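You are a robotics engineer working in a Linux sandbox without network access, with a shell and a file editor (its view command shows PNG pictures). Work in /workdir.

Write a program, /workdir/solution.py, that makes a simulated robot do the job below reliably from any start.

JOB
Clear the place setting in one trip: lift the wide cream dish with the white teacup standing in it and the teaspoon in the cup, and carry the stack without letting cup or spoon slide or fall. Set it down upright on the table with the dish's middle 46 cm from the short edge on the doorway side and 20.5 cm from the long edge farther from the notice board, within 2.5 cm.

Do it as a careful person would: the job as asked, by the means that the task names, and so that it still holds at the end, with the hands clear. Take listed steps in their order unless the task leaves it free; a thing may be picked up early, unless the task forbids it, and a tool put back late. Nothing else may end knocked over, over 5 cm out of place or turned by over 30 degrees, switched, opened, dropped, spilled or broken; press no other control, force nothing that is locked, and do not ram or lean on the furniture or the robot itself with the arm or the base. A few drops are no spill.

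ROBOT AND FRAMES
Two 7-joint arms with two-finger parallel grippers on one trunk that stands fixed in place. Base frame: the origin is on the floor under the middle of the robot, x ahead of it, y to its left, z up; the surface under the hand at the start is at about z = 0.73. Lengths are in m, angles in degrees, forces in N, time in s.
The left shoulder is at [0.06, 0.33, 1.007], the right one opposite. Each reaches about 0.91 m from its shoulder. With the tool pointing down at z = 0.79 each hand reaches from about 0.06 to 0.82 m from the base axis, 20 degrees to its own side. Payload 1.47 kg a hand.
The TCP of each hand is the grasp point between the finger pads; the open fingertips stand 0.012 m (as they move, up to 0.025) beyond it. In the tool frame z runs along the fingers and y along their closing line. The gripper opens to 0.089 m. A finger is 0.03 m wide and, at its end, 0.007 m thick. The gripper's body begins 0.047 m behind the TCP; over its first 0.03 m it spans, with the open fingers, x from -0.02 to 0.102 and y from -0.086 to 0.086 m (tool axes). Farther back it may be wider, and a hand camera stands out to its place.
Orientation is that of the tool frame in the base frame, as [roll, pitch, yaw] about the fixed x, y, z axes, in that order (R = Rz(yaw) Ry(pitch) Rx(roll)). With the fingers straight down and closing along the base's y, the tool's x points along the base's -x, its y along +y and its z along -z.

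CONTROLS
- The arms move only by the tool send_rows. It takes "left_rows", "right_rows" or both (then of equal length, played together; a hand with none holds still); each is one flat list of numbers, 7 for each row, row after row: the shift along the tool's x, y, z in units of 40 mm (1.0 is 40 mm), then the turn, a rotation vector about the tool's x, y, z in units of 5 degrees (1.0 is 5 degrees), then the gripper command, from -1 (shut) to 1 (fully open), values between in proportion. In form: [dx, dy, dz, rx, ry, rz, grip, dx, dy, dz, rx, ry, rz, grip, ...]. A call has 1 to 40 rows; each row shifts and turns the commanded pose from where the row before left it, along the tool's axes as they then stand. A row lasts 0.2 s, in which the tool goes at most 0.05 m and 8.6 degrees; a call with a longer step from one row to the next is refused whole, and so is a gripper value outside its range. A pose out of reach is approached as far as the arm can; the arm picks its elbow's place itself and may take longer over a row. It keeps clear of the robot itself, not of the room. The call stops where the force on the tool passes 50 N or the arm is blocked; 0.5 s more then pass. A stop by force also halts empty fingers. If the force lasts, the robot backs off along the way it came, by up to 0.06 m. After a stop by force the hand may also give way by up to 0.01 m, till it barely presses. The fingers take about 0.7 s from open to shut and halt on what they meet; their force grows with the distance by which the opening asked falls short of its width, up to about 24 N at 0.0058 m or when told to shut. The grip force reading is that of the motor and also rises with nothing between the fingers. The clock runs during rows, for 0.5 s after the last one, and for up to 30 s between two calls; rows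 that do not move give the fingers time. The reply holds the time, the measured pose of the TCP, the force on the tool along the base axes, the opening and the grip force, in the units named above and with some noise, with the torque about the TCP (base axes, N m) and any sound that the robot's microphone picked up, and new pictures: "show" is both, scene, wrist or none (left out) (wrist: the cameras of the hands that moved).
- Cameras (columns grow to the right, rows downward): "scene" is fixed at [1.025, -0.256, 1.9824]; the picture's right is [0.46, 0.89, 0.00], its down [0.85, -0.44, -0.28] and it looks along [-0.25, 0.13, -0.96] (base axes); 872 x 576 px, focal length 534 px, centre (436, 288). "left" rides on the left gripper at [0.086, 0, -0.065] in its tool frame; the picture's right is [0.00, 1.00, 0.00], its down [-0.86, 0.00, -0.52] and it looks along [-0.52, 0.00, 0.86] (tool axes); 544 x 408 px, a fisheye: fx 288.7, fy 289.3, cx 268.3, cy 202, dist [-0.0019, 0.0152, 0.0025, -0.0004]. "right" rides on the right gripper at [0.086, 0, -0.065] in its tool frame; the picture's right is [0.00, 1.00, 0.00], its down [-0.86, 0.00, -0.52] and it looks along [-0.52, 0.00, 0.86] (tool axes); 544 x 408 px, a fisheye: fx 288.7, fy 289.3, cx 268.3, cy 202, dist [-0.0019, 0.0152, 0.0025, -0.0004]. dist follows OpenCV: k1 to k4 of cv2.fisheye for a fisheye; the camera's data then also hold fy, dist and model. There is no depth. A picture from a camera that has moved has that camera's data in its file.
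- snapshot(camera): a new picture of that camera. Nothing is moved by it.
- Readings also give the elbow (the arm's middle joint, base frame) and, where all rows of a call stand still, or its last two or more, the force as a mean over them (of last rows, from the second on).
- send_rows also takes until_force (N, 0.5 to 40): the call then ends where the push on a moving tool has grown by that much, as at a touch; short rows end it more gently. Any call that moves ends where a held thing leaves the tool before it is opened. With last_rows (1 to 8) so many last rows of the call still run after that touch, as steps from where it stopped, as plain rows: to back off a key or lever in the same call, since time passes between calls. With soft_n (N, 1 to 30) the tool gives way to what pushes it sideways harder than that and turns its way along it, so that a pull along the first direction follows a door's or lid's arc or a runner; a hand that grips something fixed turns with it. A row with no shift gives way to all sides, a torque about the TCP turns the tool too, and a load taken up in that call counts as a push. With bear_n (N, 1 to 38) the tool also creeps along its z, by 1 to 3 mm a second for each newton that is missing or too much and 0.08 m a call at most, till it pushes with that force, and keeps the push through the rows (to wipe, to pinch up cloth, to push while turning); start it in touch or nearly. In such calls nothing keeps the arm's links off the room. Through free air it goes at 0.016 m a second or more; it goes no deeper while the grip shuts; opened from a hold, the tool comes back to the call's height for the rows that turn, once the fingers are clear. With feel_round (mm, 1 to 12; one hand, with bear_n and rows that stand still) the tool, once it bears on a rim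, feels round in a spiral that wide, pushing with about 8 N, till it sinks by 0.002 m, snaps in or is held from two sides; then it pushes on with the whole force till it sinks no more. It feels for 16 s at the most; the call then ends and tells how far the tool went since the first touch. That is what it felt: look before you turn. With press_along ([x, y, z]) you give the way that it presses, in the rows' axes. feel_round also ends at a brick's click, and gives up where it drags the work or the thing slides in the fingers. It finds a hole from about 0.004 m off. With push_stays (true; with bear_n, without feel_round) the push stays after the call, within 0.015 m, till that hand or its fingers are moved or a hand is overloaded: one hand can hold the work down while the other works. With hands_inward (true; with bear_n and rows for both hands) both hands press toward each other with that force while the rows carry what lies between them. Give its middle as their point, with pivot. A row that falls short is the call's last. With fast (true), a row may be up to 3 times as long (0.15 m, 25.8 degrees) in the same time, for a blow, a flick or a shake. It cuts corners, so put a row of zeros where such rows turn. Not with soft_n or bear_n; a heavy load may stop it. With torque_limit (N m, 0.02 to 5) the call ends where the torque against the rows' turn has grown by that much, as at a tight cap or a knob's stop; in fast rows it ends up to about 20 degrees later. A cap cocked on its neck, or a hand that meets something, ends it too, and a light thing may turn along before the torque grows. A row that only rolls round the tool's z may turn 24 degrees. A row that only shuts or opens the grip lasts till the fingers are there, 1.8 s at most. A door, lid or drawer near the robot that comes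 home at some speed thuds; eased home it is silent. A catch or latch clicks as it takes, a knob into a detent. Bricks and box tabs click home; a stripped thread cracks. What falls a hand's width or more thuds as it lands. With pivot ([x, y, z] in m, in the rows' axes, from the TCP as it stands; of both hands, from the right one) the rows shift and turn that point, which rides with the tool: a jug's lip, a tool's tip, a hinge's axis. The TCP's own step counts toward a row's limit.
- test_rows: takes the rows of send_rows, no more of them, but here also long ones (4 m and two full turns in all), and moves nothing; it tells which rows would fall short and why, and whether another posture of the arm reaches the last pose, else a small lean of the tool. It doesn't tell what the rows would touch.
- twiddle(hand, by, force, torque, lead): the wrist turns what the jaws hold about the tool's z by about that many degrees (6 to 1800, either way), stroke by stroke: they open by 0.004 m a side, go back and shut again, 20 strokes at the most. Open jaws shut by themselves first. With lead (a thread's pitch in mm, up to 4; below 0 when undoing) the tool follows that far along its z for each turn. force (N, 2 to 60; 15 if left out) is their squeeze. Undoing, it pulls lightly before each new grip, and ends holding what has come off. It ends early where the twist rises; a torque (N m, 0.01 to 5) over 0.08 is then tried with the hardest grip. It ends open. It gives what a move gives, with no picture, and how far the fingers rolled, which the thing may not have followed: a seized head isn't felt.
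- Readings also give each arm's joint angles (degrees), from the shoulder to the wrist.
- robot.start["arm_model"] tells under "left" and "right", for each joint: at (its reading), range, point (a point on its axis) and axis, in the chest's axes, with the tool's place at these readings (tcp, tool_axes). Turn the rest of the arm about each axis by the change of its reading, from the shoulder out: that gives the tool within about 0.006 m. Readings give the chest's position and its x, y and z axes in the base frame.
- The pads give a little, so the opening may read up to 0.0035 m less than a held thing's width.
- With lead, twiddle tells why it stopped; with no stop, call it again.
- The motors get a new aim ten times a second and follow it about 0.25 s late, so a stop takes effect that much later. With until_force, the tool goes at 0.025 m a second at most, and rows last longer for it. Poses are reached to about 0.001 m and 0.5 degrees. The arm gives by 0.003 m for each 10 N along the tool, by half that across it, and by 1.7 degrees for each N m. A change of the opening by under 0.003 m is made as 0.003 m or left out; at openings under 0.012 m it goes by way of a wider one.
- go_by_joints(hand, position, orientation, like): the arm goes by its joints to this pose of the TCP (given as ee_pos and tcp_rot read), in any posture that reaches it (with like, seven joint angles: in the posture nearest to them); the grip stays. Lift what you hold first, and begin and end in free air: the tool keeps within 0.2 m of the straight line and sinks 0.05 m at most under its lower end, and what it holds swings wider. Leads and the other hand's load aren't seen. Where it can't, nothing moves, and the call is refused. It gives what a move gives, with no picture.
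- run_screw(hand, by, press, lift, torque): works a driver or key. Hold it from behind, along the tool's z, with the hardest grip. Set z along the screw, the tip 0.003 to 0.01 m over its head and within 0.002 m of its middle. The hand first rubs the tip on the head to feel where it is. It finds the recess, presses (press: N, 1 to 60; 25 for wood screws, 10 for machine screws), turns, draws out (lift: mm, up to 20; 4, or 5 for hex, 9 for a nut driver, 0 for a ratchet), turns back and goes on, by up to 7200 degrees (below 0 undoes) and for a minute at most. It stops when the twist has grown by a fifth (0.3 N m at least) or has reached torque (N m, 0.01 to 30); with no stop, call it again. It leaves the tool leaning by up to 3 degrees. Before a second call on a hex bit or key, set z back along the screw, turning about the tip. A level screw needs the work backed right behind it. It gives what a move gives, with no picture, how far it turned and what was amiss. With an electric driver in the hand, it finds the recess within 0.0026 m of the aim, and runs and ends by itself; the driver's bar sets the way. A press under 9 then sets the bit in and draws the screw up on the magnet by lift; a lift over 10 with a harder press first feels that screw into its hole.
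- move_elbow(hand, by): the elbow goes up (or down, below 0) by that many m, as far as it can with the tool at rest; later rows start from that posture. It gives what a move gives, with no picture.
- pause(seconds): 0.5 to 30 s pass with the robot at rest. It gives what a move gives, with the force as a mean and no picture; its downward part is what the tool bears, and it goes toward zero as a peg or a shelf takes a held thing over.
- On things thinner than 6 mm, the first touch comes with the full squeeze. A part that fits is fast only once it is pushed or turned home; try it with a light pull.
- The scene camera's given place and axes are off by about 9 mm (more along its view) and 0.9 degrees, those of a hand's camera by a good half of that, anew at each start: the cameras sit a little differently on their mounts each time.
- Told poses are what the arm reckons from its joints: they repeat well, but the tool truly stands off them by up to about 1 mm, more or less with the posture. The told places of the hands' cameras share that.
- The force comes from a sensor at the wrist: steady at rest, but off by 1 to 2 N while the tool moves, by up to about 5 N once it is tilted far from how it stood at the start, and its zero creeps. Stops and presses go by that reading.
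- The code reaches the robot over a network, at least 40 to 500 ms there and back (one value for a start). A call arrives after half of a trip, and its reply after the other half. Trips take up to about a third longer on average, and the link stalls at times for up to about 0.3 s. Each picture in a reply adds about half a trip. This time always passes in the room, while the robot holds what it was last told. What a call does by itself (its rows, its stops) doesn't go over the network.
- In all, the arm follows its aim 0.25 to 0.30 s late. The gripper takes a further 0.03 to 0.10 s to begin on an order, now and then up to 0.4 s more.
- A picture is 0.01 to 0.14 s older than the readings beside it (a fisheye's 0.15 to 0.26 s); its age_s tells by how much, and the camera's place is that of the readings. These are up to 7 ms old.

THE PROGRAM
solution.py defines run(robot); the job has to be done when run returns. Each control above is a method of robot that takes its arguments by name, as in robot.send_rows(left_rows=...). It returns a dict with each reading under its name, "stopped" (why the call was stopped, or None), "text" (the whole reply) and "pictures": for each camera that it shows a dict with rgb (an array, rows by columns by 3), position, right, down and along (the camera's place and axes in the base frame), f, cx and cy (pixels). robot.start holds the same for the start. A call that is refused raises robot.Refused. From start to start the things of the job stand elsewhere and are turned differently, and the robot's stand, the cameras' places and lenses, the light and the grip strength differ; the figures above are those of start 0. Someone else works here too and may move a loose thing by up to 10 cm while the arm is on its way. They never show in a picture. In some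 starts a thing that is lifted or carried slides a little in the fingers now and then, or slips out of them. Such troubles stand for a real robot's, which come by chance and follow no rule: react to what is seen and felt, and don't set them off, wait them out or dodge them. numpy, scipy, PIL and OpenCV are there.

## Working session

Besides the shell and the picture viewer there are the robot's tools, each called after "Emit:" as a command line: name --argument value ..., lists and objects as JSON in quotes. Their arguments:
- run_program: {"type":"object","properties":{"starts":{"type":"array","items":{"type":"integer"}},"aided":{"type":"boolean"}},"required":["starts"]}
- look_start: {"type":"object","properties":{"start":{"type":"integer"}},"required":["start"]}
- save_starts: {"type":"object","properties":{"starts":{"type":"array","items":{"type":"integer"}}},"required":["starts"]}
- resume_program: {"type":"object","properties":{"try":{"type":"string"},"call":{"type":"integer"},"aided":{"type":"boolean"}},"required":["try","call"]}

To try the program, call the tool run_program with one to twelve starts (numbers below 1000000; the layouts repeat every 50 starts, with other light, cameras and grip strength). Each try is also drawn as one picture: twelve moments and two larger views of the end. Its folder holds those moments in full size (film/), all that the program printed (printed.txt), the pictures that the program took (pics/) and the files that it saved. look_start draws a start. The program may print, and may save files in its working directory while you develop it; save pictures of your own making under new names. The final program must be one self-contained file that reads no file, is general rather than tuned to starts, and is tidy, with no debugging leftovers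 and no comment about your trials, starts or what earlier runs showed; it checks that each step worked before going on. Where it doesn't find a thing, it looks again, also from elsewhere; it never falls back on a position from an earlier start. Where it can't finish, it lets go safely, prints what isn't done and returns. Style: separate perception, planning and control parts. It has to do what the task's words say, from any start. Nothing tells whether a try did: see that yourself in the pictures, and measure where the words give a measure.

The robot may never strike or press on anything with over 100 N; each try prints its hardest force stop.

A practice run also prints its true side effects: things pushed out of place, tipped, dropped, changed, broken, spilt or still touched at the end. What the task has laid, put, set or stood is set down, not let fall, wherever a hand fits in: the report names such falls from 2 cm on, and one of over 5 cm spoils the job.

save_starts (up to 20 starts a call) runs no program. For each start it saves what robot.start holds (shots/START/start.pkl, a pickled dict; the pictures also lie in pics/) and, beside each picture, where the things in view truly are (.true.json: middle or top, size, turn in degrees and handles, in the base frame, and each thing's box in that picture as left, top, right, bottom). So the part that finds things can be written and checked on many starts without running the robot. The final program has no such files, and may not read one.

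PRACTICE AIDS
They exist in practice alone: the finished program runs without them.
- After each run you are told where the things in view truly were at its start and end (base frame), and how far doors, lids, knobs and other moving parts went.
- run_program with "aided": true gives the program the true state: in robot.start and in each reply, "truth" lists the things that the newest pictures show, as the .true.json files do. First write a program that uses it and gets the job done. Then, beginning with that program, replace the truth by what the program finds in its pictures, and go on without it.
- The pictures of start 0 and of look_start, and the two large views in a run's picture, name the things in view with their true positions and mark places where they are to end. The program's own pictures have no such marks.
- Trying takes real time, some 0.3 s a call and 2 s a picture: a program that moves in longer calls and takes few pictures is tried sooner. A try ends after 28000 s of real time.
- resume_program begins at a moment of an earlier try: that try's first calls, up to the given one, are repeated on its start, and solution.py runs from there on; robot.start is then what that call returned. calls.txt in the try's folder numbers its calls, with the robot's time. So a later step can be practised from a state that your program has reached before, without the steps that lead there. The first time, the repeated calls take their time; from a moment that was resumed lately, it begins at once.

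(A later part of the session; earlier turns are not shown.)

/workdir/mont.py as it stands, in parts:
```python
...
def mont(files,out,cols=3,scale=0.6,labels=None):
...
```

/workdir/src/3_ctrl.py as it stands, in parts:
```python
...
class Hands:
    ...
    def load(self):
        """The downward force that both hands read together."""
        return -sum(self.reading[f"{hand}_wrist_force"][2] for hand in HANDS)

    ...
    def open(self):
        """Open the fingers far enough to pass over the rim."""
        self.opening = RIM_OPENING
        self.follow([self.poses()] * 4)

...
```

```bash
cd /workdir && ls && ls runs src && cat src/0_head.py src/2_plan.py src/3_ctrl.py
```

```text
cam.py
dev_aided.py
dev_x.py
kin.py
lib0.py
lib1.py
mont.py
pics
runs
shots
solution.py
src
start0
t1.py
t2.py
t3.py
v
runs:
002_start0
003_start0
004_start0
005_start0
006_start0
007_start14
008_start1
008_start10
008_start2
008_start3
008_start4
008_start5
008_start6
008_start7
008_start8
008_start9
009_start14
010_start14
011_start14
012_start14
013_start1
013_start2
013_start3
013_start4
013_start5
013_start6
013_start7
013_start8

src:
0_head.py
2_plan.py
3_ctrl.py
"""Carry the dish, with the cup and spoon in it, to its place on the table.

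Both hands pinch the dish's rim on opposite sides and move as one, so the stack stays
level.  The file has four parts: perception, planning, control and the job itself.
Lengths are in m, angles in radians, forces in N; places are in the base frame.
"""
from dataclasses import dataclass, replace
from itertools import product

import cv2
import numpy as np
from scipy.optimize import least_squares
from scipy.spatial import cKDTree
from scipy.spatial.transform import Rotation

HANDS = ("left", "right")
UP = np.array([0.0, 0.0, 1.0])

# The robot faces the notice board across the table, with the doorway on its right.  So the
# job's two edges are the ones that meet at the table's near right corner.
FROM_LONG_EDGE = 0.205
FROM_SHORT_EDGE = 0.46
TOLERANCE = 0.025

# Sizes of the things; heights count from the table top.
TABLE_Z = 0.73
TABLE_SIZE = np.array([0.75, 1.2])
DISH_RADIUS, DISH_HEIGHT = 0.114, 0.044
CUP_RADIUS, CUP_HEIGHT = 0.042, 0.067
STACK_HEIGHT = 0.125
OBSTACLE_HEIGHT = 0.10


class Trouble(Exception):
    """A step did not work; the message tells what was seen or felt."""


def turned(angle):
    """Rotation matrix about the vertical."""
    return Rotation.from_rotvec(angle * UP).as_matrix()


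def on_table(xy, height=0.0):
    """Points (..., 3) at a height over the table top."""
    xy = np.asarray(xy, float)
    return np.concatenate([xy, np.full(xy.shape[:-1] + (1,), TABLE_Z + height)], axis=-1)


# ======================================================================================
# Planning
# ======================================================================================

APPROACH_SLOPE = np.radians(30)   # flat enough for the rim, steep enough to clear the table
PINCH_RADIUS, PINCH_HEIGHT = 0.103, 0.044   # the middle of the pinched part of the rim
PINCH_DEPTH = 0.0146              # how far the fingertip reaches past that middle
FINGER_TIP, FINGER_HALF_WIDTH = 0.025, 0.015
STAND_OFF = 0.055                 # along the fingers, from the pinch to clear of the rim
HOVER = 0.17
CARRY_HEIGHTS = (0.04, OBSTACLE_HEIGHT + 0.03)

# The hand as spheres in the tool frame (x, y, z, radius): fingers, body, camera, wrist.
HAND_SPHERES = np.array([
    [0, 0, 0, 0.025], [0, 0.046, -0.045, 0.02], [0, -0.046, -0.045, 0.02],
    [0, 0, -0.075, 0.048], [0, 0, -0.12, 0.045], [-0.05, 0, -0.11, 0.025],
    [0.086, 0, -0.07, 0.021], [0.055, 0, -0.11, 0.015],
    [0, 0, -0.18, 0.042], [0, 0, -0.247, 0.05]])
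# The forearm as spheres (share of the way from wrist to elbow, radius).
FOREARM_SPHERES = np.array([[0, 0.058], [0.25, 0.07], [0.5, 0.07], [0.75, 0.065], [1, 0.065]])
COLUMN_RADIUS = 0.065             # of the column under each shoulder
STRAIGHT_ELBOW = np.radians(23)   # the elbow's reading with the arm stretched out


class Arm:
    """Kinematics of one arm, for many postures (rows of joint angles) at once."""

    def __init__(self, start, hand):
        model, chest = start["arm_model"][hand], np.array(start["chest position"])
        self.outward = 1 if hand == "left" else -1
        self.at = np.radians(model["at"])
        self.limits = np.radians(model["range"])
        self.limits[3, 0] = STRAIGHT_ELBOW
        self.points = np.array(model["point"]) + chest
        self.axes = np.array(model["axis"]) / np.linalg.norm(model["axis"], axis=1)[:, None]
        self.tcp = np.array(model["tcp"]) + chest
        self.tool = Rotation.from_matrix(np.transpose(model["tool_axes"])).as_matrix()

    def forward(self, q):
        """The TCP, the tool's axes, and a point on and the direction of each joint's axis."""
        turn, shift = np.tile(np.eye(3), (len(q), 1, 1)), np.zeros((len(q), 3))
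        points, axes = [], []
        for point, axis, angle in zip(self.points, self.axes, (q - self.at).T):
            points.append(turn @ point + shift)
            axes.append(turn @ axis)
            turn = turn @ Rotation.from_rotvec(angle[:, None] * axis).as_matrix()
            shift = points[-1] - turn @ point
        return turn @ self.tcp + shift, turn @ self.tool, np.stack(points, 1), np.stack(axes, 1)

    def solve(self, q, place, frame, rounds):
        """Go to the poses with the least joint motion, as the robot does; also gives the miss."""
        for _ in range(rounds):
            tcp, tool, points, axes = self.forward(q)
            twist = Rotation.from_matrix(frame @ tool.transpose(0, 2, 1)).as_rotvec()
            miss = np.concatenate([place - tcp, 0.3 * twist], axis=1)
            effect = np.concatenate([np.cross(axes, tcp[:, None] - points), 0.3 * axes], axis=2)
            damped = effect.transpose(0, 2, 1) @ effect + 2e-4 * np.eye(6)
            step = (effect @ np.linalg.solve(damped, miss[..., None]))[..., 0]
            q = q + step / np.maximum(1, np.abs(step).max(1, keepdims=True) / 0.5)
        return q, np.linalg.norm(miss, axis=1)

    def seeds(self, xy):
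        """Postures to start from when reaching for a place: the elbow up, and ever more out."""
        away = xy - self.points[0, :2]
        bearing, out = np.degrees(np.arctan2(away[1], away[0])), self.outward
        return np.radians([[-out * bearing - swing, 45 + swing / 2, -out * 1.4 * swing, 95, 45, 45, -40]
                           for swing in (0, 25, 50)])

    def spheres(self, q):
        """Centres (postures, spheres, 3) and radii of the spheres of the hand and forearm."""
        tcp, tool, points, _ = self.forward(q)
        hand = tcp[:, None] + HAND_SPHERES[:, :3] @ tool.transpose(0, 2, 1)
        wrist, elbow = points[:, None, 4], points[:, None, 3]
        forearm = wrist + FOREARM_SPHERES[:, :1] * (elbow - wrist)
        return (np.concatenate([hand, forearm], axis=1),
                np.concatenate([HAND_SPHERES[:, 3], FOREARM_SPHERES[:, 1]]))


@dataclass(frozen=True)
class Stage:
    """Where the dish is, which way the hold faces, and how far the hands are drawn off."""
    middle: np.ndarray
    heading: float
    lift: float = 0.0
    back: float = 0.0

    def toward(self, other, share):
        return Stage(*(a + share * (b - a) for a, b in
                       zip(vars(self).values(), vars(other).values())))


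@dataclass(frozen=True)
class Pinch:
    """One hand's pose on the rim, for a dish at the origin and a hold that faces along x."""
    place: np.ndarray
    frame: np.ndarray

    @classmethod
    def on_rim(cls, hand, skew, camera_side):
        """Fingers over and under the rim, angled by skew against its radius.  The pads slope
        along the radius only, and both touch on it, so the pinch does not roll the dish."""
        slope = np.arcsin(np.sin(APPROACH_SLOPE) / np.cos(skew))
        inward, across = np.array([np.cos(slope), 0, -np.sin(slope)]), np.array([0, 1.0, 0])
        z = np.cos(skew) * inward + np.sin(skew) * across
        y = camera_side * np.cross(inward, across)
        leading_side = np.sign(skew) * (np.sin(skew) * inward - np.cos(skew) * across)
        place = (np.array([-PINCH_RADIUS, 0, PINCH_HEIGHT]) + PINCH_DEPTH * inward
                 - FINGER_TIP * z - FINGER_HALF_WIDTH * leading_side)
        side = turned(np.pi if hand == "left" else 0.0)
        return cls(side @ place, side @ np.column_stack([np.cross(y, z), y, z]))

    def pose(self, stage):
        turn = turned(stage.heading)
        place = turn @ (self.place - stage.back * self.frame[:, 2])
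        return on_table(stage.middle, stage.lift) + place, turn @ self.frame


@dataclass(frozen=True)
class Plan:
    pinches: dict      # by hand
    postures: dict     # by hand: the joint angles for hovering beside the dish
    start: Stage
    goal: Stage
    carry_height: float

    def poses(self, stage):
        return {hand: pinch.pose(stage) for hand, pinch in self.pinches.items()}


def route(start, goal, carry_height):
    """The stages from hovering beside the dish to hovering beside its new place."""
    carry = [replace(start.toward(goal, share), lift=carry_height) for share in np.linspace(0, 1, 6)]
    return [replace(start, back=STAND_OFF, lift=HOVER), replace(start, back=STAND_OFF), start,
            *carry, goal, replace(goal, back=STAND_OFF), replace(goal, back=STAND_OFF, lift=HOVER)]


def gap_to(obstacles, centres, radii):
    """The gap between spheres and the things that stand on the table."""
    aside = obstacles.query(centres[..., :2], distance_upper_bound=0.25)[0]
    return np.hypot(aside, np.maximum(0, centres[..., 2] - TABLE_Z - OBSTACLE_HEIGHT)) - radii


def lack(value, least, ample):
    """0 for an ample value, rising to 1 at the least that will do, infinite below."""
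    return np.where(value < least, np.inf, (np.maximum(0, ample - value) / (ample - least)) ** 2)


def posture_cost(arm, q, obstacles):
    """How near the postures come to joint limits, obstacles, the table and the arm's column."""
    centres, radii = arm.spheres(q)
    to_limit = np.minimum(q - arm.limits[:, 0], arm.limits[:, 1] - q).min(1)
    forearm = slice(len(HAND_SPHERES), None)
    to_table = (centres[:, forearm, 2] - TABLE_Z - radii[forearm]).min(1)
    to_column = np.linalg.norm(centres[:, :-3, :2] - arm.points[0, :2], axis=2) - radii[:-3]
    return (lack(to_limit, np.radians(6), np.radians(22))
            + 2 * lack(gap_to(obstacles, centres, radii).min(1), 0.0, 0.035)
            + lack(to_table, 0.02, 0.07)
            + lack(to_column.min(1) - COLUMN_RADIUS, 0.02, 0.07))


def best_pinches(arm, hand, routes, obstacles, skews):
    """For each route, the cheapest way for one arm to follow it: (cost, pinch, first posture)."""
    options = [(Pinch.on_rim(hand, skew, side), seed, (skew / 0.6) ** 2 + 0.3 * bool(skew))
               for skew, side, seed in product(skews, (1, -1), arm.seeds(routes[0][0].middle))]
    pinches, seeds, costs = zip(*options)
    places = np.array([pinch.place for pinch in pinches])
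    frames = np.array([pinch.frame for pinch in pinches])
    q, worst, travel, first = np.tile(seeds, (len(routes), 1)), 0.0, 0.0, None
    for stages in zip(*routes):
        turns = [turned(stage.heading) for stage in stages]
        place = np.concatenate([on_table(s.middle, s.lift) + (places - s.back * frames[:, :, 2]) @ turn.T
                                for s, turn in zip(stages, turns)])
        frame = np.concatenate([turn @ frames for turn in turns])
        if first is None:
            q, miss = arm.solve(q, place, frame, rounds=16)
            q = first = (q + np.pi) % (2 * np.pi) - np.pi
        else:
            before, (q, miss) = q, arm.solve(q, place, frame, rounds=5)
            travel = travel + ((q - before) ** 2).sum(1)
        worst = np.maximum(worst, np.where(miss < 0.003, posture_cost(arm, q, obstacles), np.inf))
    total = (worst + 0.15 * travel).reshape(len(routes), -1) + costs
    first = first.reshape(len(routes), -1, 7)
    return [(total[i, k], pinches[k], first[i, k]) for i, k in enumerate(total.argmin(1))]


def plan_carry(arms, dish, goal, obstacle_points):
    """Two-handed ways to take the dish to the goal, the safest first."""
    obstacles = cKDTree(np.reshape(obstacle_points, (-1, 2)))
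    gap = obstacles.query(np.linspace(dish, goal, 30))[0] - DISH_RADIUS
    if gap[-1] < 0:
        raise Trouble("something stands where the dish is to go")
    height = CARRY_HEIGHTS[int(gap.min() < min(0.02, gap[0], gap[-1]))]
    ends = [(Stage(dish, first), Stage(goal, last)) for first, last in
            product(np.radians(range(55, 116, 10)), np.radians(range(45, 126, 8)))
            if abs(first - last) < np.radians(45)]
    routes = [route(*pair, height) for pair in ends]
    skews = np.radians([0, -20, 20, -35, 35])
    best = {hand: best_pinches(arms[hand], hand, routes, obstacles, skews) for hand in HANDS}
    costs = [sum(best[hand][i][0] for hand in HANDS) + (start.heading - end.heading) ** 2
             for i, (start, end) in enumerate(ends)]
    return [Plan({hand: best[hand][i][1] for hand in HANDS},
                 {hand: best[hand][i][2] for hand in HANDS}, *ends[i], height)
            for i in np.argsort(costs) if np.isfinite(costs[i])]


# ======================================================================================
# Control
# ======================================================================================

ROW_TIME, MAX_ROWS = 0.2, 40
FULL_OPENING, RIM_OPENING = 0.089, 0.033
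RIM_WIDTHS = (0.004, 0.022)       # what the fingers read with the rim between them
FINGER_STEP = 0.0035              # fingers that creep shut do not jolt the spoon
TURN_SPEED = np.radians(25)


def eased(duration):
    """Shares of the way, row by row, for a move that starts and ends softly."""
    time = np.linspace(0, 1, int(np.clip(np.ceil(duration / ROW_TIME), 2, MAX_ROWS)) + 1)
    return time * time * (3 - 2 * time)


class Hands:
    """Moves both hands together and keeps the latest readings."""

    def __init__(self, robot):
        self.robot = robot
        self.reading = robot.start
        self.opening = FULL_OPENING

    def pose(self, hand):
        frame = Rotation.from_euler("xyz", self.reading[f"{hand}_tcp_rot"], degrees=True)
        return np.array(self.reading[f"{hand}_ee_pos"]), frame.as_matrix()

    def poses(self):
        return {hand: self.pose(hand) for hand in HANDS}

    def posture(self, hand):
        return np.radians(self.reading[f"{hand}_joint angles"])

    def widths(self):
        return np.array([self.reading[f"{hand}_grip_width"] for hand in HANDS])

    def pinching(self):
        """For each hand, whether it has the rim between its shut fingers."""
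        return (self.widths() > RIM_WIDTHS[0]) & (self.widths() < RIM_WIDTHS[1])

    def load(self):
        """The downward force that both hands read together."""
        return -sum(self.reading[f"{hand}_wrist_force"][2] for hand in HANDS)

    def rows(self, path, openings=None):
        """Arguments for send_rows that lead through a list of poses by hand."""
        openings = [self.opening] * (len(path) - 1) if openings is None else openings
        rows = {f"{hand}_rows": [] for hand in path[0]}
        for before, after, opening in zip(path, path[1:], openings):
            for hand, (place, frame) in before.items():
                shift = frame.T @ (after[hand][0] - place) / 0.04
                turn = Rotation.from_matrix(frame.T @ after[hand][1]).as_rotvec(degrees=True) / 5
                rows[f"{hand}_rows"] += [*shift.tolist(), *turn.tolist(), 2 * opening / FULL_OPENING - 1]
        return rows

    def follow(self, path, **limits):
        """Play a path; gives the reason if it was stopped."""
        self.reading = self.robot.send_rows(**self.rows(path), **limits)
        return self.reading["stopped"]

    def move(self, targets, speed=0.1, **limits):
        """Move empty hands straight to poses."""
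        starts = {hand: self.pose(hand) for hand in targets}
        shifts = {hand: targets[hand][0] - place for hand, (place, _) in starts.items()}
        turns = {hand: Rotation.from_matrix(targets[hand][1] @ frame.T).as_rotvec()
                 for hand, (_, frame) in starts.items()}
        duration = max(max(np.linalg.norm(shifts[hand]) / speed,
                           np.linalg.norm(turns[hand]) / TURN_SPEED) for hand in targets)
        path = [{hand: (place + share * shifts[hand],
                        Rotation.from_rotvec(share * turns[hand]).as_matrix() @ frame)
                 for hand, (place, frame) in starts.items()} for share in eased(duration)]
        stopped = self.follow(path, **limits)
        if stopped:
            raise Trouble(f"a hand was stopped on its way ({stopped})")
        for hand, (place, _) in targets.items():
            if np.linalg.norm(self.pose(hand)[0] - place) > 0.008:
                raise Trouble(f"the {hand} hand did not get where it was sent")

    def swing(self, hand, pose, posture):
        """Go by the joints through free air."""
        self.reading = self.robot.go_by_joints(
            hand=hand, position=pose[0].tolist(), like=np.degrees(posture).tolist(),
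            orientation=Rotation.from_matrix(pose[1]).as_euler("xyz", degrees=True).tolist())
        if self.reading["stopped"] or np.linalg.norm(self.pose(hand)[0] - pose[0]) > 0.01:
            raise Trouble(f"the {hand} arm did not get where it was sent")

    def can_follow(self, path):
        """Ask the robot whether it could follow a path from where it stands."""
        reply = self.robot.test_rows(**self.rows([self.poses(), *path]))
        return reply["text"].startswith("every row is in reach")

    def shut(self):
        """Shut the fingers in small steps."""
        openings = np.repeat([*np.arange(self.opening, RIM_WIDTHS[0], -FINGER_STEP)[1:], 0], 2).tolist()
        self.opening = 0.0
        self.reading = self.robot.send_rows(**self.rows([self.poses()] * (len(openings) + 1), openings))

    def open(self):
        """Open the fingers far enough to pass over the rim."""
        self.opening = RIM_OPENING
        self.follow([self.poses()] * 4)

    def rest(self):
        """Stand still for steady force readings."""
        self.reading = self.robot.pause(seconds=0.5)

    def look(self):
        """New pictures from all cameras, by name."""
        self.follow([self.poses()] * 2, show="both")
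        return self.reading["pictures"]
```

```bash
cd /workdir && cat dev_aided.py && cat runs/013_start4/printed.txt | head -80 && cat cam.py mont.py
```

```text
import pickle
def pr(tag,st):
    s='%-8s t%.1f '%(tag,st['time_s'])
    for h in HANDS:
        s+='| %s F%s w%.4f g%.0f '%(h[0],st[h+'_wrist_force'],st[h+'_grip_width'],st[h+'_grip_force'])
    for t in st.get('truth',[]):
        if t['name'] in('pasta bowl','teacup','teaspoon'):s+='| %s %s %.0f %s'%(t['name'][3:6],t['centre'],t['yaw'],t['tilt'])
    ex=[l for l in st['text'].split('\n') if not l.startswith(('time_s','left_','right_','chest')) and 'allow a turn' not in l]
    print(s,st['stopped'] or '',ex or '')
def mugpts(c,yaw):
    a=np.radians(yaw);u=np.array([np.cos(a),np.sin(a)]);b=np.array(c[:2])-0.019*u
    t=np.linspace(0,6.28,30)
    return np.vstack([b+0.039*np.c_[np.cos(t),np.sin(t)],[b+u*k for k in (0.05,0.06,0.07,0.077)]])
def run(robot):
    H=Hands(robot);arms={h:Arm(robot.start,h) for h in HANDS};log=[('start',robot.start)]
    def look(tag):
        H.look();log.append((tag,H.reading));pr(tag,H.reading)
        return np.array([t for t in H.reading['truth'] if t['name']=='pasta bowl'][0]['centre'][:2])
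    try:
        DOWN=np.diag([-1.,1,-1])
        H.move({'left':(np.array([0.38,0.25,1.12]),DOWN),'right':(np.array([0.38,-0.38,1.12]),DOWN)},0.15)
        d=look('survey');T=H.reading['truth']
        tab=np.array([t for t in T if 'table' in t['name']][0]['top'][:2]);g=tab+[-0.17,-0.14]
        ob=np.vstack([mugpts(tab+[-0.155,-0.42],82)])
        for _ in range(3):
            p=plan_carry(arms,d,g,ob)[0];R=route(p.start,p.goal,p.carry_height)
            H.opening=RIM_OPENING
            for h in HANDS:H.swing(h,p.poses(R[0])[h],p.postures[h]);print(h,np.degrees(p.postures[h]).round(),H.reading[h+'_joint angles'])
            print('plan',np.degrees([p.start.heading,p.goal.heading]),[(np.degrees(np.arcsin(k.frame[1,2])).round(),k.frame[1,0].round()) for k in p.pinches.values()])
            print('can',H.can_follow([p.poses(s) for s in R[1:]]))
            if np.linalg.norm(d-(d:=look('hover')))>0.005:continue
            H.move(p.poses(replace(R[1],lift=0.07)))
            if np.linalg.norm(d-(d:=look('low')))>0.005:H.move(p.poses(R[0]));continue
            H.move(p.poses(R[1]),0.03,until_force=4)
            if np.linalg.norm(d-(d:=look('ready')))>0.005:H.move(p.poses(R[0]));continue
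            break
        H.move(p.poses(R[2]),0.025,until_force=4);H.rest();pr('in',H.reading)
        H.shut();look('shut')
        def go(a,b,v,**k):
            dist=np.linalg.norm(np.r_[a.middle-b.middle,a.lift-b.lift])
            H.follow([p.poses(a.toward(b,s)) for s in eased(dist/v)],**k);pr('go',H.reading)
        go(R[2],R[3],0.015);look('lifted')
        for s in range(3):
            go(R[3].toward(R[8],s/3),R[3].toward(R[8],(s+1)/3),0.04);look('carry')
        a=replace(p.goal,lift=0.002);go(R[8],a,0.015,until_force=4)
        for k in range(2):
            b=replace(a,lift=a.lift-0.0015);go(a,b,0.01);a=b
        H.open();pr('open',H.reading)
        H.move(p.poses(R[10]),0.04);look('out');H.move(p.poses(R[11]));look('end')
        print(H.reading['left_joint angles'],H.reading['right_joint angles'])
    except (Trouble,robot.Refused) as e: print('TROUBLE',e)
    print('.'*1500)
    for _,r in log:
        for q in r['pictures'].values():q['rgb']=cv2.imencode('.png',q['rgb'])[1]
    pickle.dump(log,open('log.pkl','wb'))
survey   t3.5 | l F[-0.3, -0.2, -0.2] w0.0888 g0 | r F[0.0, 0.3, -0.1] w0.0888 g0 | ta  [0.686, 0.18, 0.752] -90 0| spo [0.648, 0.18, 0.795] 0 48  
left [-20.  57.   0.  45.  54. 104. -24.] [-19.8, 56.9, -0.1, 45.3, 54.4, 104.5, -23.7]
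right [ 15.  34.   3.  85.  69.  58. -18.] [15.0, 34.5, 2.2, 84.8, 69.8, 58.0, -17.8]
plan [85. 61.] [(np.float64(0.0), np.float64(-1.0)), (np.float64(0.0), np.float64(-1.0))]
can True
hover    t13.8 | l F[-0.3, -0.2, 0.3] w0.0328 g0 | r F[-0.2, 0.2, -0.1] w0.0332 g0 | ta  [0.686, 0.18, 0.752] -90 0| spo [0.648, 0.18, 0.795] 0 48| cup [0.686, 0.168, 0.767] -90 0  
low      t16.6 | l F[-0.2, -0.4, -0.1] w0.0328 g0 | r F[0.2, 0.3, -0.1] w0.0332 g0 | ta  [0.686, 0.18, 0.752] -90 0| spo [0.648, 0.18, 0.795] 0 48| cup [0.686, 0.168, 0.767] -90 0  
ready    t21.6 | l F[-0.1, -0.2, 0.4] w0.0328 g0 | r F[0.1, 0.0, -0.1] w0.0332 g0 | ta  [0.686, 0.18, 0.752] -90 0| cup [0.686, 0.168, 0.767] -90 0| spo [0.648, 0.18, 0.795] 0 48  
in       t26.3 | l F[-0.4, -0.4, -0.2] w0.0328 g0 | r F[0.0, 0.1, 0.2] w0.0332 g0 | ta  [0.686, 0.18, 0.752] -90 0| cup [0.686, 0.168, 0.767] -90 0| spo [0.648, 0.18, 0.795] 0 48  
shut     t31.6 | l F[0.6, -2.2, 2.2] w0.0104 g20 | r F[0.8, 0.2, 2.3] w0.0104 g20 | ta  [0.686, 0.18, 0.752] -90 0| cup [0.686, 0.168, 0.767] -90 0| spo [0.648, 0.18, 0.794] 0 48  
go       t35.4 | l F[-0.3, 1.9, -4.0] w0.0092 g22 | r F[0.3, -2.6, -3.5] w0.0104 g20 | ta  [0.686, 0.179, 0.791] -90 0| cup [0.686, 0.167, 0.805] -90 0| spo [0.655, 0.178, 0.829] 0 44  
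lifted   t36.2 | l F[-0.5, 2.1, -4.0] w0.0092 g22 | r F[0.2, -2.5, -3.3] w0.0104 g20 | ta  [0.686, 0.179, 0.791] -90 0| cup [0.686, 0.167, 0.806] -90 0| spo [0.655, 0.178, 0.829] 0 44  
go       t40.1 | l F[1.8, 6.2, -4.5] w0.0068 g22 | r F[-2.1, -6.3, -2.2] w0.0100 g19 | ta  [0.636, 0.069, 0.79] -98 1| cup [0.634, 0.057, 0.805] -98 1| spo [0.605, 0.073, 0.829] -8 44  
carry    t41.0 | l F[1.7, 6.1, -4.6] w0.0068 g22 | r F[-2.0, -6.2, -2.3] w0.0100 g19 | ta  [0.636, 0.069, 0.79] -98 1| cup [0.634, 0.057, 0.805] -98 1| spo [0.605, 0.073, 0.828] -8 44  
go       t44.9 | l F[3.0, 7.3, -4.9] w0.0048 g21 | r F[-3.0, -7.8, -2.8] w0.0096 g19 | ta  [0.585, -0.039, 0.789] -106 1| cup [0.582, -0.05, 0.804] -106 1| spo [0.555, -0.03, 0.827] -16 44  
carry    t45.8 | l F[3.5, 7.6, -5.1] w0.0048 g21 | r F[-3.1, -8.0, -2.5] w0.0096 g19 | ta  [0.585, -0.039, 0.789] -106 1| cup [0.582, -0.05, 0.804] -106 1| spo [0.555, -0.03, 0.828] -16 44  
go       t49.7 | l F[4.5, 7.3, -4.8] w0.0048 g21 | r F[-4.8, -7.8, -2.1] w0.0100 g19 | ta  [0.535, -0.147, 0.789] -113 1| cup [0.531, -0.157, 0.804] -113 1| spo [0.507, -0.134, 0.828] -24 44  
carry    t50.6 | l F[4.8, 7.2, -4.9] w0.0048 g20 | r F[-4.8, -7.7, -2.1] w0.0096 g20 | ta  [0.535, -0.147, 0.789] -113 1| cup [0.531, -0.157, 0.804] -113 1| spo [0.507, -0.134, 0.828] -24 44  
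go       t54.3 | l F[0.7, 1.5, -4.6] w0.0048 g21 | r F[-1.0, -2.0, -2.5] w0.0096 g18 | ta  [0.535, -0.146, 0.754] -113 1| cup [0.531, -0.157, 0.768] -113 1| spo [0.507, -0.134, 0.792] -24 44 stopped in row 13 (left hand): the force on the tool changed by as much as was asked; the commanded pose now lies on the row's line, as far along as the tool got ["stopped in row 13 (left hand): the force on the tool changed by as much as was asked; the commanded pose now lies on the row's line, as far along as the tool got"]
go       t55.4 | l F[-0.7, 1.6, 0.2] w0.0048 g21 | r F[-0.9, -1.3, -0.1] w0.0096 g18 | ta  [0.536, -0.146, 0.753] -113 1| cup [0.531, -0.157, 0.768] -113 1| spo [0.507, -0.134, 0.792] -24 44  
go       t56.5 | l F[-1.4, 1.2, 3.4] w0.0048 g21 | r F[-1.0, -0.9, 2.3] w0.0096 g19 | ta  [0.536, -0.146, 0.753] -113 1| cup [0.531, -0.157, 0.768] -113 1| spo [0.507, -0.134, 0.791] -23 44  
open     t59.0 | l F[-0.5, -0.4, -0.2] w0.0328 g0 | r F[0.1, -0.1, 0.2] w0.0332 g0 | ta  [0.535, -0.147, 0.752] -113 0| cup [0.531, -0.158, 0.767] -113 0| spo [0.507, -0.135, 0.791] -23 43  
out      t62.0 | l F[-0.3, -0.2, -0.6] w0.0328 g0 | r F[-0.1, 0.0, 0.1] w0.0332 g0 | ta  [0.535, -0.147, 0.752] -113 0| cup [0.531, -0.158, 0.767] -113 0| spo [0.507, -0.135, 0.791] -23 43  
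end      t65.5 | l F[0.1, -0.2, -0.8] w0.0328 g0 | r F[0.1, -0.2, 0.2] w0.0332 g0 | ta  [0.535, -0.147, 0.752] -113 0| spo [0.507, -0.135, 0.791] -23 43| cup [0.531, -0.158, 0.767] -113 0  
[5.9, 47.3, 10.9, 62.8, 49.3, 90.6, -23.3] [-14.1, -19.1, -5.0, 149.8, 70.5, 62.9, -33.2]
............................................................................................................................................................................................................................................................................................................................................................................................................................................................................................................................................................................................................................................................................................................................................................................................................................................................................................................................................................................................................................................................................................................................................................................................................................................................................................................................................................................................................................................................................................................................................................
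import numpy as np,cv2,json
def load(path):
    d=json.load(open(path[:-4]+'.json'));d={k:(np.array(v) if isinstance(v,list) else v) for k,v in d.items()}
    d['rgb']=cv2.imread(path)[...,::-1];return d
def project(c,P):
    v=(np.asarray(P)-c['position'])@np.array([c['right'],c['down'],c['along']]).T
    if c.get('model')=='fisheye':
        r=np.hypot(v[...,0],v[...,1])+1e-12;t=np.arctan2(r,v[...,2]);k=c['dist']
        td=t*(1+k[0]*t**2+k[1]*t**4+k[2]*t**6+k[3]*t**8)
        return np.stack([c['cx']+c['f']*td*v[...,0]/r,c['cy']+c['fy']*td*v[...,1]/r],-1)
    return np.stack([c['cx']+c['f']*v[...,0]/v[...,2],c['cy']+c['f']*v[...,1]/v[...,2]],-1)
def rect(c,o,u,v,W,H,res):
    a,b=np.meshgrid(np.arange(W)*res,np.arange(H)*res)
    uv=project(c,np.array(o)+a[...,None]*np.array(u)+b[...,None]*np.array(v)).astype(np.float32)
    return cv2.remap(np.ascontiguousarray(c['rgb']),uv[...,0],uv[...,1],cv2.INTER_CUBIC)
import sys,cv2,numpy as np
def mont(files,out,cols=3,scale=0.6,labels=None):
    ims=[]
    for i,f in enumerate(files):
        im=cv2.imread(f) if isinstance(f,str) else f
        im=cv2.resize(im,None,fx=scale,fy=scale,interpolation=cv2.INTER_AREA if scale<1 else cv2.INTER_CUBIC)
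        cv2.putText(im,str(labels[i]) if labels else (f[-28:] if isinstance(f,str) else str(i)),(5,15),0,0.5,(0,255,0),1)
        ims.append(im)
    h=max(i.shape[0] for i in ims);w=max(i.shape[1] for i in ims)
    ims=[cv2.copyMakeBorder(i,0,h-i.shape[0],0,w-i.shape[1],0) for i in ims]
    while len(ims)%cols: ims.append(np.zeros_like(ims[0]))
    cv2.imwrite(out,np.vstack([np.hstack(ims[i:i+cols]) for i in range(0,len(ims),cols)]))
```

```bash
cd /workdir && for s in 6 3; do echo == $s; cut -c1-230 runs/013_start$s/printed.txt | grep -v '^\.\.\.\.' | sed -n '8,24p'; done; ls runs/013_start4 runs/013_start4/film; cat runs/013_start4/calls.txt | cut -c1-200
```

```text
== 6
ready    t24.4 | l F[0.3, -1.6, -1.3] w0.0328 g0 | r F[0.2, 0.1, 2.1] w0.0328 g0 | ta  [0.709, 0.13, 0.752] -90 0| spo [0.671, 0.13, 0.795] 0 48| cup [0.709, 0.118, 0.767] -90 0  
in       t29.2 | l F[0.2, -1.5, -1.1] w0.0328 g0 | r F[0.3, -0.1, 1.5] w0.0328 g0 | ta  [0.709, 0.13, 0.752] -90 0| cup [0.709, 0.118, 0.767] -90 0| spo [0.671, 0.13, 0.795] 0 48  
shut     t34.4 | l F[2.0, -0.9, 1.4] w0.0108 g28 | r F[-0.5, -0.6, 3.7] w0.0099 g21 | ta  [0.709, 0.13, 0.752] -90 0| cup [0.709, 0.118, 0.767] -90 0| spo [0.671, 0.13, 0.794] 0 48  
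go       t38.1 | l F[2.9, 0.2, -3.5] w0.0108 g28 | r F[-2.1, -1.8, -2.3] w0.0097 g28 | ta  [0.709, 0.131, 0.791] -90 1| cup [0.709, 0.119, 0.806] -90 1| spo [0.672, 0.131, 0.833] 1 47  
lifted   t39.0 | l F[2.6, 0.4, -3.7] w0.0108 g28 | r F[-2.1, -1.8, -2.3] w0.0097 g28 | ta  [0.709, 0.131, 0.791] -90 1| cup [0.709, 0.119, 0.806] -90 1| spo [0.672, 0.131, 0.833] 1 47  
go       t42.9 | l F[2.9, 0.7, -4.4] w0.0108 g28 | r F[-2.5, -1.8, -1.9] w0.0097 g28 | ta  [0.668, 0.023, 0.792] -97 1| cup [0.666, 0.012, 0.807] -97 1| spo [0.631, 0.028, 0.833] -7 47  
carry    t43.9 | l F[3.4, 1.2, -5.0] w0.0108 g28 | r F[-3.1, -2.0, -1.2] w0.0097 g28 | ta  [0.668, 0.024, 0.792] -97 1| cup [0.666, 0.012, 0.807] -97 1| spo [0.631, 0.028, 0.833] -7 47  
go       t47.8 | l F[5.4, 6.8, -2.0] w0.0099 g28 | r F[-5.2, -7.5, -4.2] w0.0043 g27 | ta  [0.63, -0.076, 0.79] -104 2| cup [0.627, -0.088, 0.804] -104 2| spo [0.599, -0.07, 0.828] -11 43  
carry    t48.7 | l F[5.3, 6.8, -2.0] w0.0099 g28 | r F[-5.4, -7.6, -4.3] w0.0043 g26 | ta  [0.63, -0.076, 0.79] -104 2| cup [0.627, -0.088, 0.804] -104 2| spo [0.599, -0.07, 0.828] -11 43  
go       t52.6 | l F[7.2, 7.1, -2.3] w0.0099 g28 | r F[-7.0, -7.8, -4.0] w0.0043 g27 | ta  [0.59, -0.182, 0.791] -112 2| cup [0.586, -0.194, 0.805] -112 2| spo [0.56, -0.172, 0.829] -19 43  
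carry    t53.5 | l F[7.1, 7.2, -2.3] w0.0099 g28 | r F[-7.0, -7.9, -3.9] w0.0041 g27 | ta  [0.59, -0.182, 0.791] -112 2| cup [0.586, -0.194, 0.805] -112 2| spo [0.56, -0.172, 0.828] -19 43  
go       t56.9 | l F[7.0, 6.6, -1.1] w0.0099 g28 | r F[-7.5, -7.8, -1.1] w0.0041 g26 | ta  [0.59, -0.182, 0.754] -112 2| cup [0.586, -0.194, 0.768] -112 2| spo [0.56, -0.172, 0.792] -19 43  
go       t58.0 | l F[6.8, 7.2, 0.4] w0.0099 g28 | r F[-8.1, -7.7, 1.6] w0.0041 g26 | ta  [0.59, -0.182, 0.754] -112 1| cup [0.586, -0.194, 0.768] -112 1| spo [0.561, -0.172, 0.792] -19 43  
go       t59.1 | l F[6.3, 7.4, 2.2] w0.0099 g28 | r F[-9.1, -7.1, 5.4] w0.0041 g26 | ta  [0.59, -0.182, 0.754] -112 2| cup [0.586, -0.194, 0.768] -112 2| spo [0.561, -0.172, 0.792] -19 43  
open     t60.8 | l F[0.5, -1.4, -0.9] w0.0323 g0 | r F[-0.1, 0.4, 2.1] w0.0328 g0 | ta  [0.59, -0.183, 0.752] -112 0| cup [0.585, -0.194, 0.767] -112 0| spo [0.561, -0.172, 0.791] -20 43  
out      t63.7 | l F[0.3, -1.4, -0.9] w0.0323 g0 | r F[0.0, 0.2, 1.5] w0.0328 g0 | ta  [0.59, -0.183, 0.752] -112 0| spo [0.561, -0.172, 0.791] -20 43| cup [0.585, -0.194, 0.767] -112 0  
end      t67.3 | l F[0.2, -1.3, -0.8] w0.0323 g0 | r F[-0.6, 0.2, 1.8] w0.0328 g0 | ta  [0.59, -0.183, 0.752] -112 0| spo [0.561, -0.172, 0.791] -20 43| cup [0.585, -0.194, 0.767] -112 0  
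== 3
ready    t20.7 | l F[0.4, -0.7, -0.8] w0.0329 g0 | r F[0.2, -0.8, 1.0] w0.0329 g0 | ta  [0.681, 0.18, 0.752] -90 0| spo [0.643, 0.18, 0.795] 0 48| cup [0.681, 0.168, 0.767] -90 0  
in       t25.1 | l F[0.5, -0.7, -1.2] w0.0329 g0 | r F[0.2, -0.9, 1.1] w0.0329 g0 | ta  [0.681, 0.18, 0.752] -90 0| cup [0.681, 0.168, 0.767] -90 0| spo [0.643, 0.18, 0.795] 0 48  
shut     t30.4 | l F[0.6, -3.2, 1.5] w0.0103 g18 | r F[1.0, -0.4, 1.7] w0.0108 g28 | ta  [0.681, 0.18, 0.753] -90 0| cup [0.681, 0.168, 0.768] -90 0| spo [0.643, 0.18, 0.795] 0 48  
go       t33.9 | l F[-0.9, -2.3, -5.8] w0.0108 g18 | r F[1.8, 0.5, -1.1] w0.0108 g28 | ta  [0.682, 0.18, 0.792] -90 1| cup [0.681, 0.168, 0.807] -90 1| spo [0.644, 0.181, 0.833] 0 48  
lifted   t34.7 | l F[-0.7, -2.6, -6.0] w0.0108 g19 | r F[1.7, 0.9, -1.0] w0.0108 g28 | ta  [0.682, 0.18, 0.792] -90 1| cup [0.682, 0.169, 0.807] -90 1| spo [0.644, 0.181, 0.833] 0 47  
go       t38.2 | l F[-0.8, -1.1, -5.1] w0.0108 g19 | r F[2.5, -0.4, -1.1] w0.0112 g28 | ta  [0.649, 0.074, 0.791] -93 0| cup [0.649, 0.062, 0.806] -93 0| spo [0.612, 0.075, 0.833] -2 48  
carry    t39.0 | l F[-0.3, -0.6, -5.5] w0.0108 g18 | r F[1.6, -1.0, -1.4] w0.0112 g28 | ta  [0.65, 0.073, 0.792] -92 1| cup [0.649, 0.062, 0.806] -92 1| spo [0.612, 0.075, 0.833] -2 48  
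go       t42.5 | l F[0.8, -0.7, -5.1] w0.0108 g19 | r F[0.7, -0.7, -1.5] w0.0112 g28 | ta  [0.617, -0.032, 0.792] -95 0| cup [0.616, -0.044, 0.807] -95 0| spo [0.58, -0.029, 0.834] -5 48  
carry    t43.3 | l F[0.7, -0.3, -5.0] w0.0112 g20 | r F[0.5, -1.2, -2.0] w0.0112 g28 | ta  [0.617, -0.033, 0.792] -95 0| cup [0.616, -0.045, 0.807] -95 0| spo [0.58, -0.029, 0.834] -5 48  
go       t47.0 | l F[1.7, 0.0, -6.0] w0.0108 g19 | r F[-0.6, -1.5, -1.4] w0.0112 g28 | ta  [0.585, -0.139, 0.792] -98 0| cup [0.584, -0.151, 0.807] -98 0| spo [0.548, -0.134, 0.834] -8 48  
carry    t48.6 | l F[2.1, -1.4, -6.0] w0.0108 g19 | r F[-1.0, -0.4, -1.4] w0.0112 g28 | ta  [0.585, -0.14, 0.792] -98 0| cup [0.584, -0.152, 0.807] -98 0| spo [0.548, -0.135, 0.834] -7 48  
go       t51.9 | l F[1.8, -1.0, -5.4] w0.0108 g19 | r F[-0.8, -0.7, -1.6] w0.0112 g28 | ta  [0.585, -0.14, 0.754] -98 0| cup [0.583, -0.151, 0.768] -98 0| spo [0.548, -0.134, 0.795] -8 48  
go       t52.9 | l F[2.0, -0.6, -5.5] w0.0108 g19 | r F[-1.3, -1.0, -1.5] w0.0112 g28 | ta  [0.585, -0.14, 0.753] -98 0| cup [0.584, -0.152, 0.767] -98 0| spo [0.549, -0.135, 0.794] -8 48  
go       t53.9 | l F[2.1, -0.8, -1.1] w0.0108 g18 | r F[-0.9, -1.0, 0.8] w0.0112 g28 | ta  [0.585, -0.14, 0.753] -98 0| cup [0.584, -0.152, 0.767] -98 0| spo [0.549, -0.135, 0.794] -7 48  
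open     t56.9 | l F[0.6, -1.3, -1.0] w0.0324 g0 | r F[0.3, -0.7, 1.1] w0.0329 g0 | ta  [0.585, -0.14, 0.752] -98 0| cup [0.584, -0.152, 0.767] -98 0| spo [0.549, -0.135, 0.794] -7 48  
out      t59.7 | l F[0.7, -1.1, -1.1] w0.0324 g0 | r F[0.6, -0.7, 0.6] w0.0329 g0 | ta  [0.585, -0.14, 0.752] -98 0| spo [0.549, -0.135, 0.794] -7 48| cup [0.584, -0.152, 0.767] -98 0  
end      t63.0 | l F[0.7, -0.9, -1.3] w0.0324 g0 | r F[0.3, -0.5, 0.5] w0.0329 g0 | ta  [0.585, -0.14, 0.752] -98 0| spo [0.549, -0.135, 0.794] -7 48| cup [0.584, -0.152, 0.767] -98 0  
runs/013_start4:
calls.txt
film
film.png
log.pkl
pics
printed.txt
solution.py

runs/013_start4/film:
00_0s.png
01_4s.png
02_14s.png
03_17s.png
04_22s.png
05_32s.png
06_36s.png
07_46s.png
08_51s.png
09_56s.png
10_66s.png
11_66s.png
1 2.6 s send_rows
2 3.5 s send_rows
3 8.2 s go_by_joints
4 12.0 s go_by_joints
5 12.3 s test_rows
6 13.8 s send_rows
7 15.7 s send_rows
8 16.6 s send_rows
9 20.7 s send_rows
10 21.6 s send_rows
11 25.2 s send_rows
12 26.3 s pause
13 30.8 s send_rows
14 31.6 s send_rows
15 35.4 s send_rows
16 36.2 s send_rows
17 40.1 s send_rows
18 41.0 s send_rows
19 44.9 s send_rows
20 45.8 s send_rows
21 49.7 s send_rows
22 50.6 s send_rows
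23 54.3 s send_rows
24 55.4 s send_rows
25 56.5 s send_rows
26 59.0 s send_rows
27 61.1 s send_rows
28 62.0 s send_rows
29 64.7 s send_rows
30 65.5 s send_rows
```

```bash
cd /workdir && python - <<'E'
import pickle,numpy as np
from scipy.spatial.transform import Rotation as R
for s in (4,6,3):
    log=pickle.load(open(f'runs/013_start{s}/log.pkl','rb'))
    print('start',s)
    for tag,r in log:
        if tag not in('shut','lifted','carry'):continue
        d=[t for t in r['truth'] if t['name']=='pasta bowl'][0]
        out=tag
        for h in('left','right'):
            F=R.from_euler('xyz',r[h+'_tcp_rot'],degrees=True).as_matrix()
            out+=' | %s %s w%.4f tq%s'%(h[0],(F.T@(np.array(d['centre'])-r[h+'_ee_pos'])*1000).round(1),r[h+'_grip_width'],r[h+'_wrist_torque'])
        print(out,'sep %.4f'%np.linalg.norm(np.array(r['left_ee_pos'])-r['right_ee_pos']))
print([ (t['name']) for t in log[1][1]['truth']])
print(log[1][1]['truth'][0])
E
```

```text
start 4
shut | l [  0.2  30.  110.9] w0.0104 tq[-0.54, -0.16, 0.06] | r [  1.  -30.4 111. ] w0.0104 tq[0.52, 0.11, 0.01] sep 0.2231
lifted | l [  0.   32.3 113.4] w0.0092 tq[-0.46, -0.19, 0.0] | r [  0.5 -30.9 111.3] w0.0104 tq[0.51, 0.17, -0.03] sep 0.2266
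carry | l [  0.2  35.5 119.2] w0.0068 tq[-0.31, -0.18, 0.02] | r [  0.4 -29.5 110.8] w0.0100 tq[0.61, 0.1, 0.1] sep 0.2319
carry | l [  0.6  37.8 122.8] w0.0048 tq[-0.19, -0.11, 0.06] | r [-1.000e-01 -2.860e+01  1.113e+02] w0.0096 tq[0.46, 0.05, -0.06] sep 0.2360
carry | l [  0.7  37.9 123.1] w0.0048 tq[-0.21, -0.11, 0.1] | r [  1.7 -27.9 110.5] w0.0096 tq[0.39, 0.05, 0.05] sep 0.2352
start 6
shut | l [ 44.3 -32.9 104.9] w0.0108 tq[-0.57, 0.39, 0.12] | r [  0.9 -30.5 111.2] w0.0099 tq[0.25, -0.15, 0.1] sep 0.2267
lifted | l [ 43.7 -34.9 105.2] w0.0108 tq[-0.62, 0.44, 0.2] | r [  1.1 -30.2 112. ] w0.0097 tq[0.17, -0.33, 0.21] sep 0.2278
carry | l [ 44.  -35.  104.9] w0.0108 tq[-0.47, 0.46, 0.04] | r [  0.7 -30.8 112.2] w0.0097 tq[0.31, -0.41, 0.27] sep 0.2283
carry | l [ 45.1 -31.6 106.4] w0.0099 tq[-0.41, 0.61, 0.06] | r [ -3.8 -39.5 123.3] w0.0043 tq[-0.34, -0.2, -0.01] sep 0.2413
carry | l [ 45.1 -32.5 104.9] w0.0099 tq[-0.25, 0.58, 0.0] | r [ -4.  -39.8 123.7] w0.0041 tq[-0.32, -0.14, 0.03] sep 0.2411
start 3
shut | l [  0.9  31.3 110.1] w0.0103 tq[-0.61, -0.04, -0.11] | r [ 43.8  33.7 104.1] w0.0108 tq[0.66, 0.28, -0.04] sep 0.2256
lifted | l [  1.3  31.6 110.3] w0.0108 tq[-0.62, -0.22, -0.1] | r [ 43.2  34.3 104.1] w0.0108 tq[0.67, 0.32, -0.16] sep 0.2258
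carry | l [  1.5  32.  110.3] w0.0108 tq[-0.57, -0.14, -0.09] | r [ 43.   35.7 103.9] w0.0112 tq[0.62, 0.28, -0.18] sep 0.2261
carry | l [  0.9  32.9 110.1] w0.0112 tq[-0.68, -0.14, -0.24] | r [ 43.7  35.5 104.1] w0.0112 tq[0.65, 0.29, 0.18] sep 0.2262
carry | l [  1.1  32.4 110.5] w0.0108 tq[-0.66, -0.18, 0.0] | r [ 43.8  35.6 103.9] w0.0112 tq[0.8, 0.28, 0.32] sep 0.2263
['pasta bowl', 'canteen table top', 'mug', 'teaspoon']
{'name': 'pasta bowl', 'centre': [0.681, 0.18, 0.752], 'size': [0.23, 0.226, 0.045], 'yaw': -90.0, 'tilt': 0, 'foot_top_z': [0.73, 0.775]}
```

```bash
cd /workdir && cat > logs.py <<'E'
import pickle,cv2,numpy as np
def loadlog(run):
    log=pickle.load(open(f'runs/{run}/log.pkl','rb'))
    for _,r in log:
        for q in r['pictures'].values():
            if q['rgb'].ndim<3:q['rgb']=cv2.imdecode(q['rgb'],1)
    return log
E
python - <<'E'
from logs import *
from mont import mont
log=loadlog('013_start4')
ims=[];lab=[]
for tag,r in log:
    if tag in('start','survey','hover'):
        for k in('scene','left','right'):
            im=r['pictures'][k]['rgb'][...,::-1]
            ims.append(cv2.resize(im,(618,408)) if k=='scene' else im);lab.append(tag+' '+k)
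mont(ims,'v/a.png',3,0.9,lab)
print({k:(v if k!='rgb' else v.shape) for k,v in log[1][1]['pictures']['left'].items()})
print({k:(v if k!='rgb' else v.shape) for k,v in log[1][1]['pictures']['scene'].items()})
E
```

```text
{'position': array([0.2939, 0.2485, 1.1841]), 'right': array([1.6e-03, 1.0e+00, 8.0e-04]), 'down': array([ 0.8559, -0.0018,  0.5172]), 'along': array([ 5.172e-01, -1.000e-04, -8.559e-01]), 'f': 288.7, 'cx': 268.3, 'cy': 202.0, 'fy': 289.3, 'dist': array([-0.0019,  0.0152,  0.0025, -0.0004]), 'model': 'fisheye', 'age_s': 0.185, 'rgb': (408, 544, 3)}
{'position': array([1.0709, 0.0994, 2.012 ]), 'right': array([-0.3349,  0.9423,  0.    ]), 'down': array([ 0.8698,  0.3091, -0.3845]), 'along': array([-0.3623, -0.1287, -0.9231]), 'f': 687.4, 'cx': 436.0, 'cy': 288.0, 'age_s': 0.105, 'rgb': (576, 872, 3)}
```

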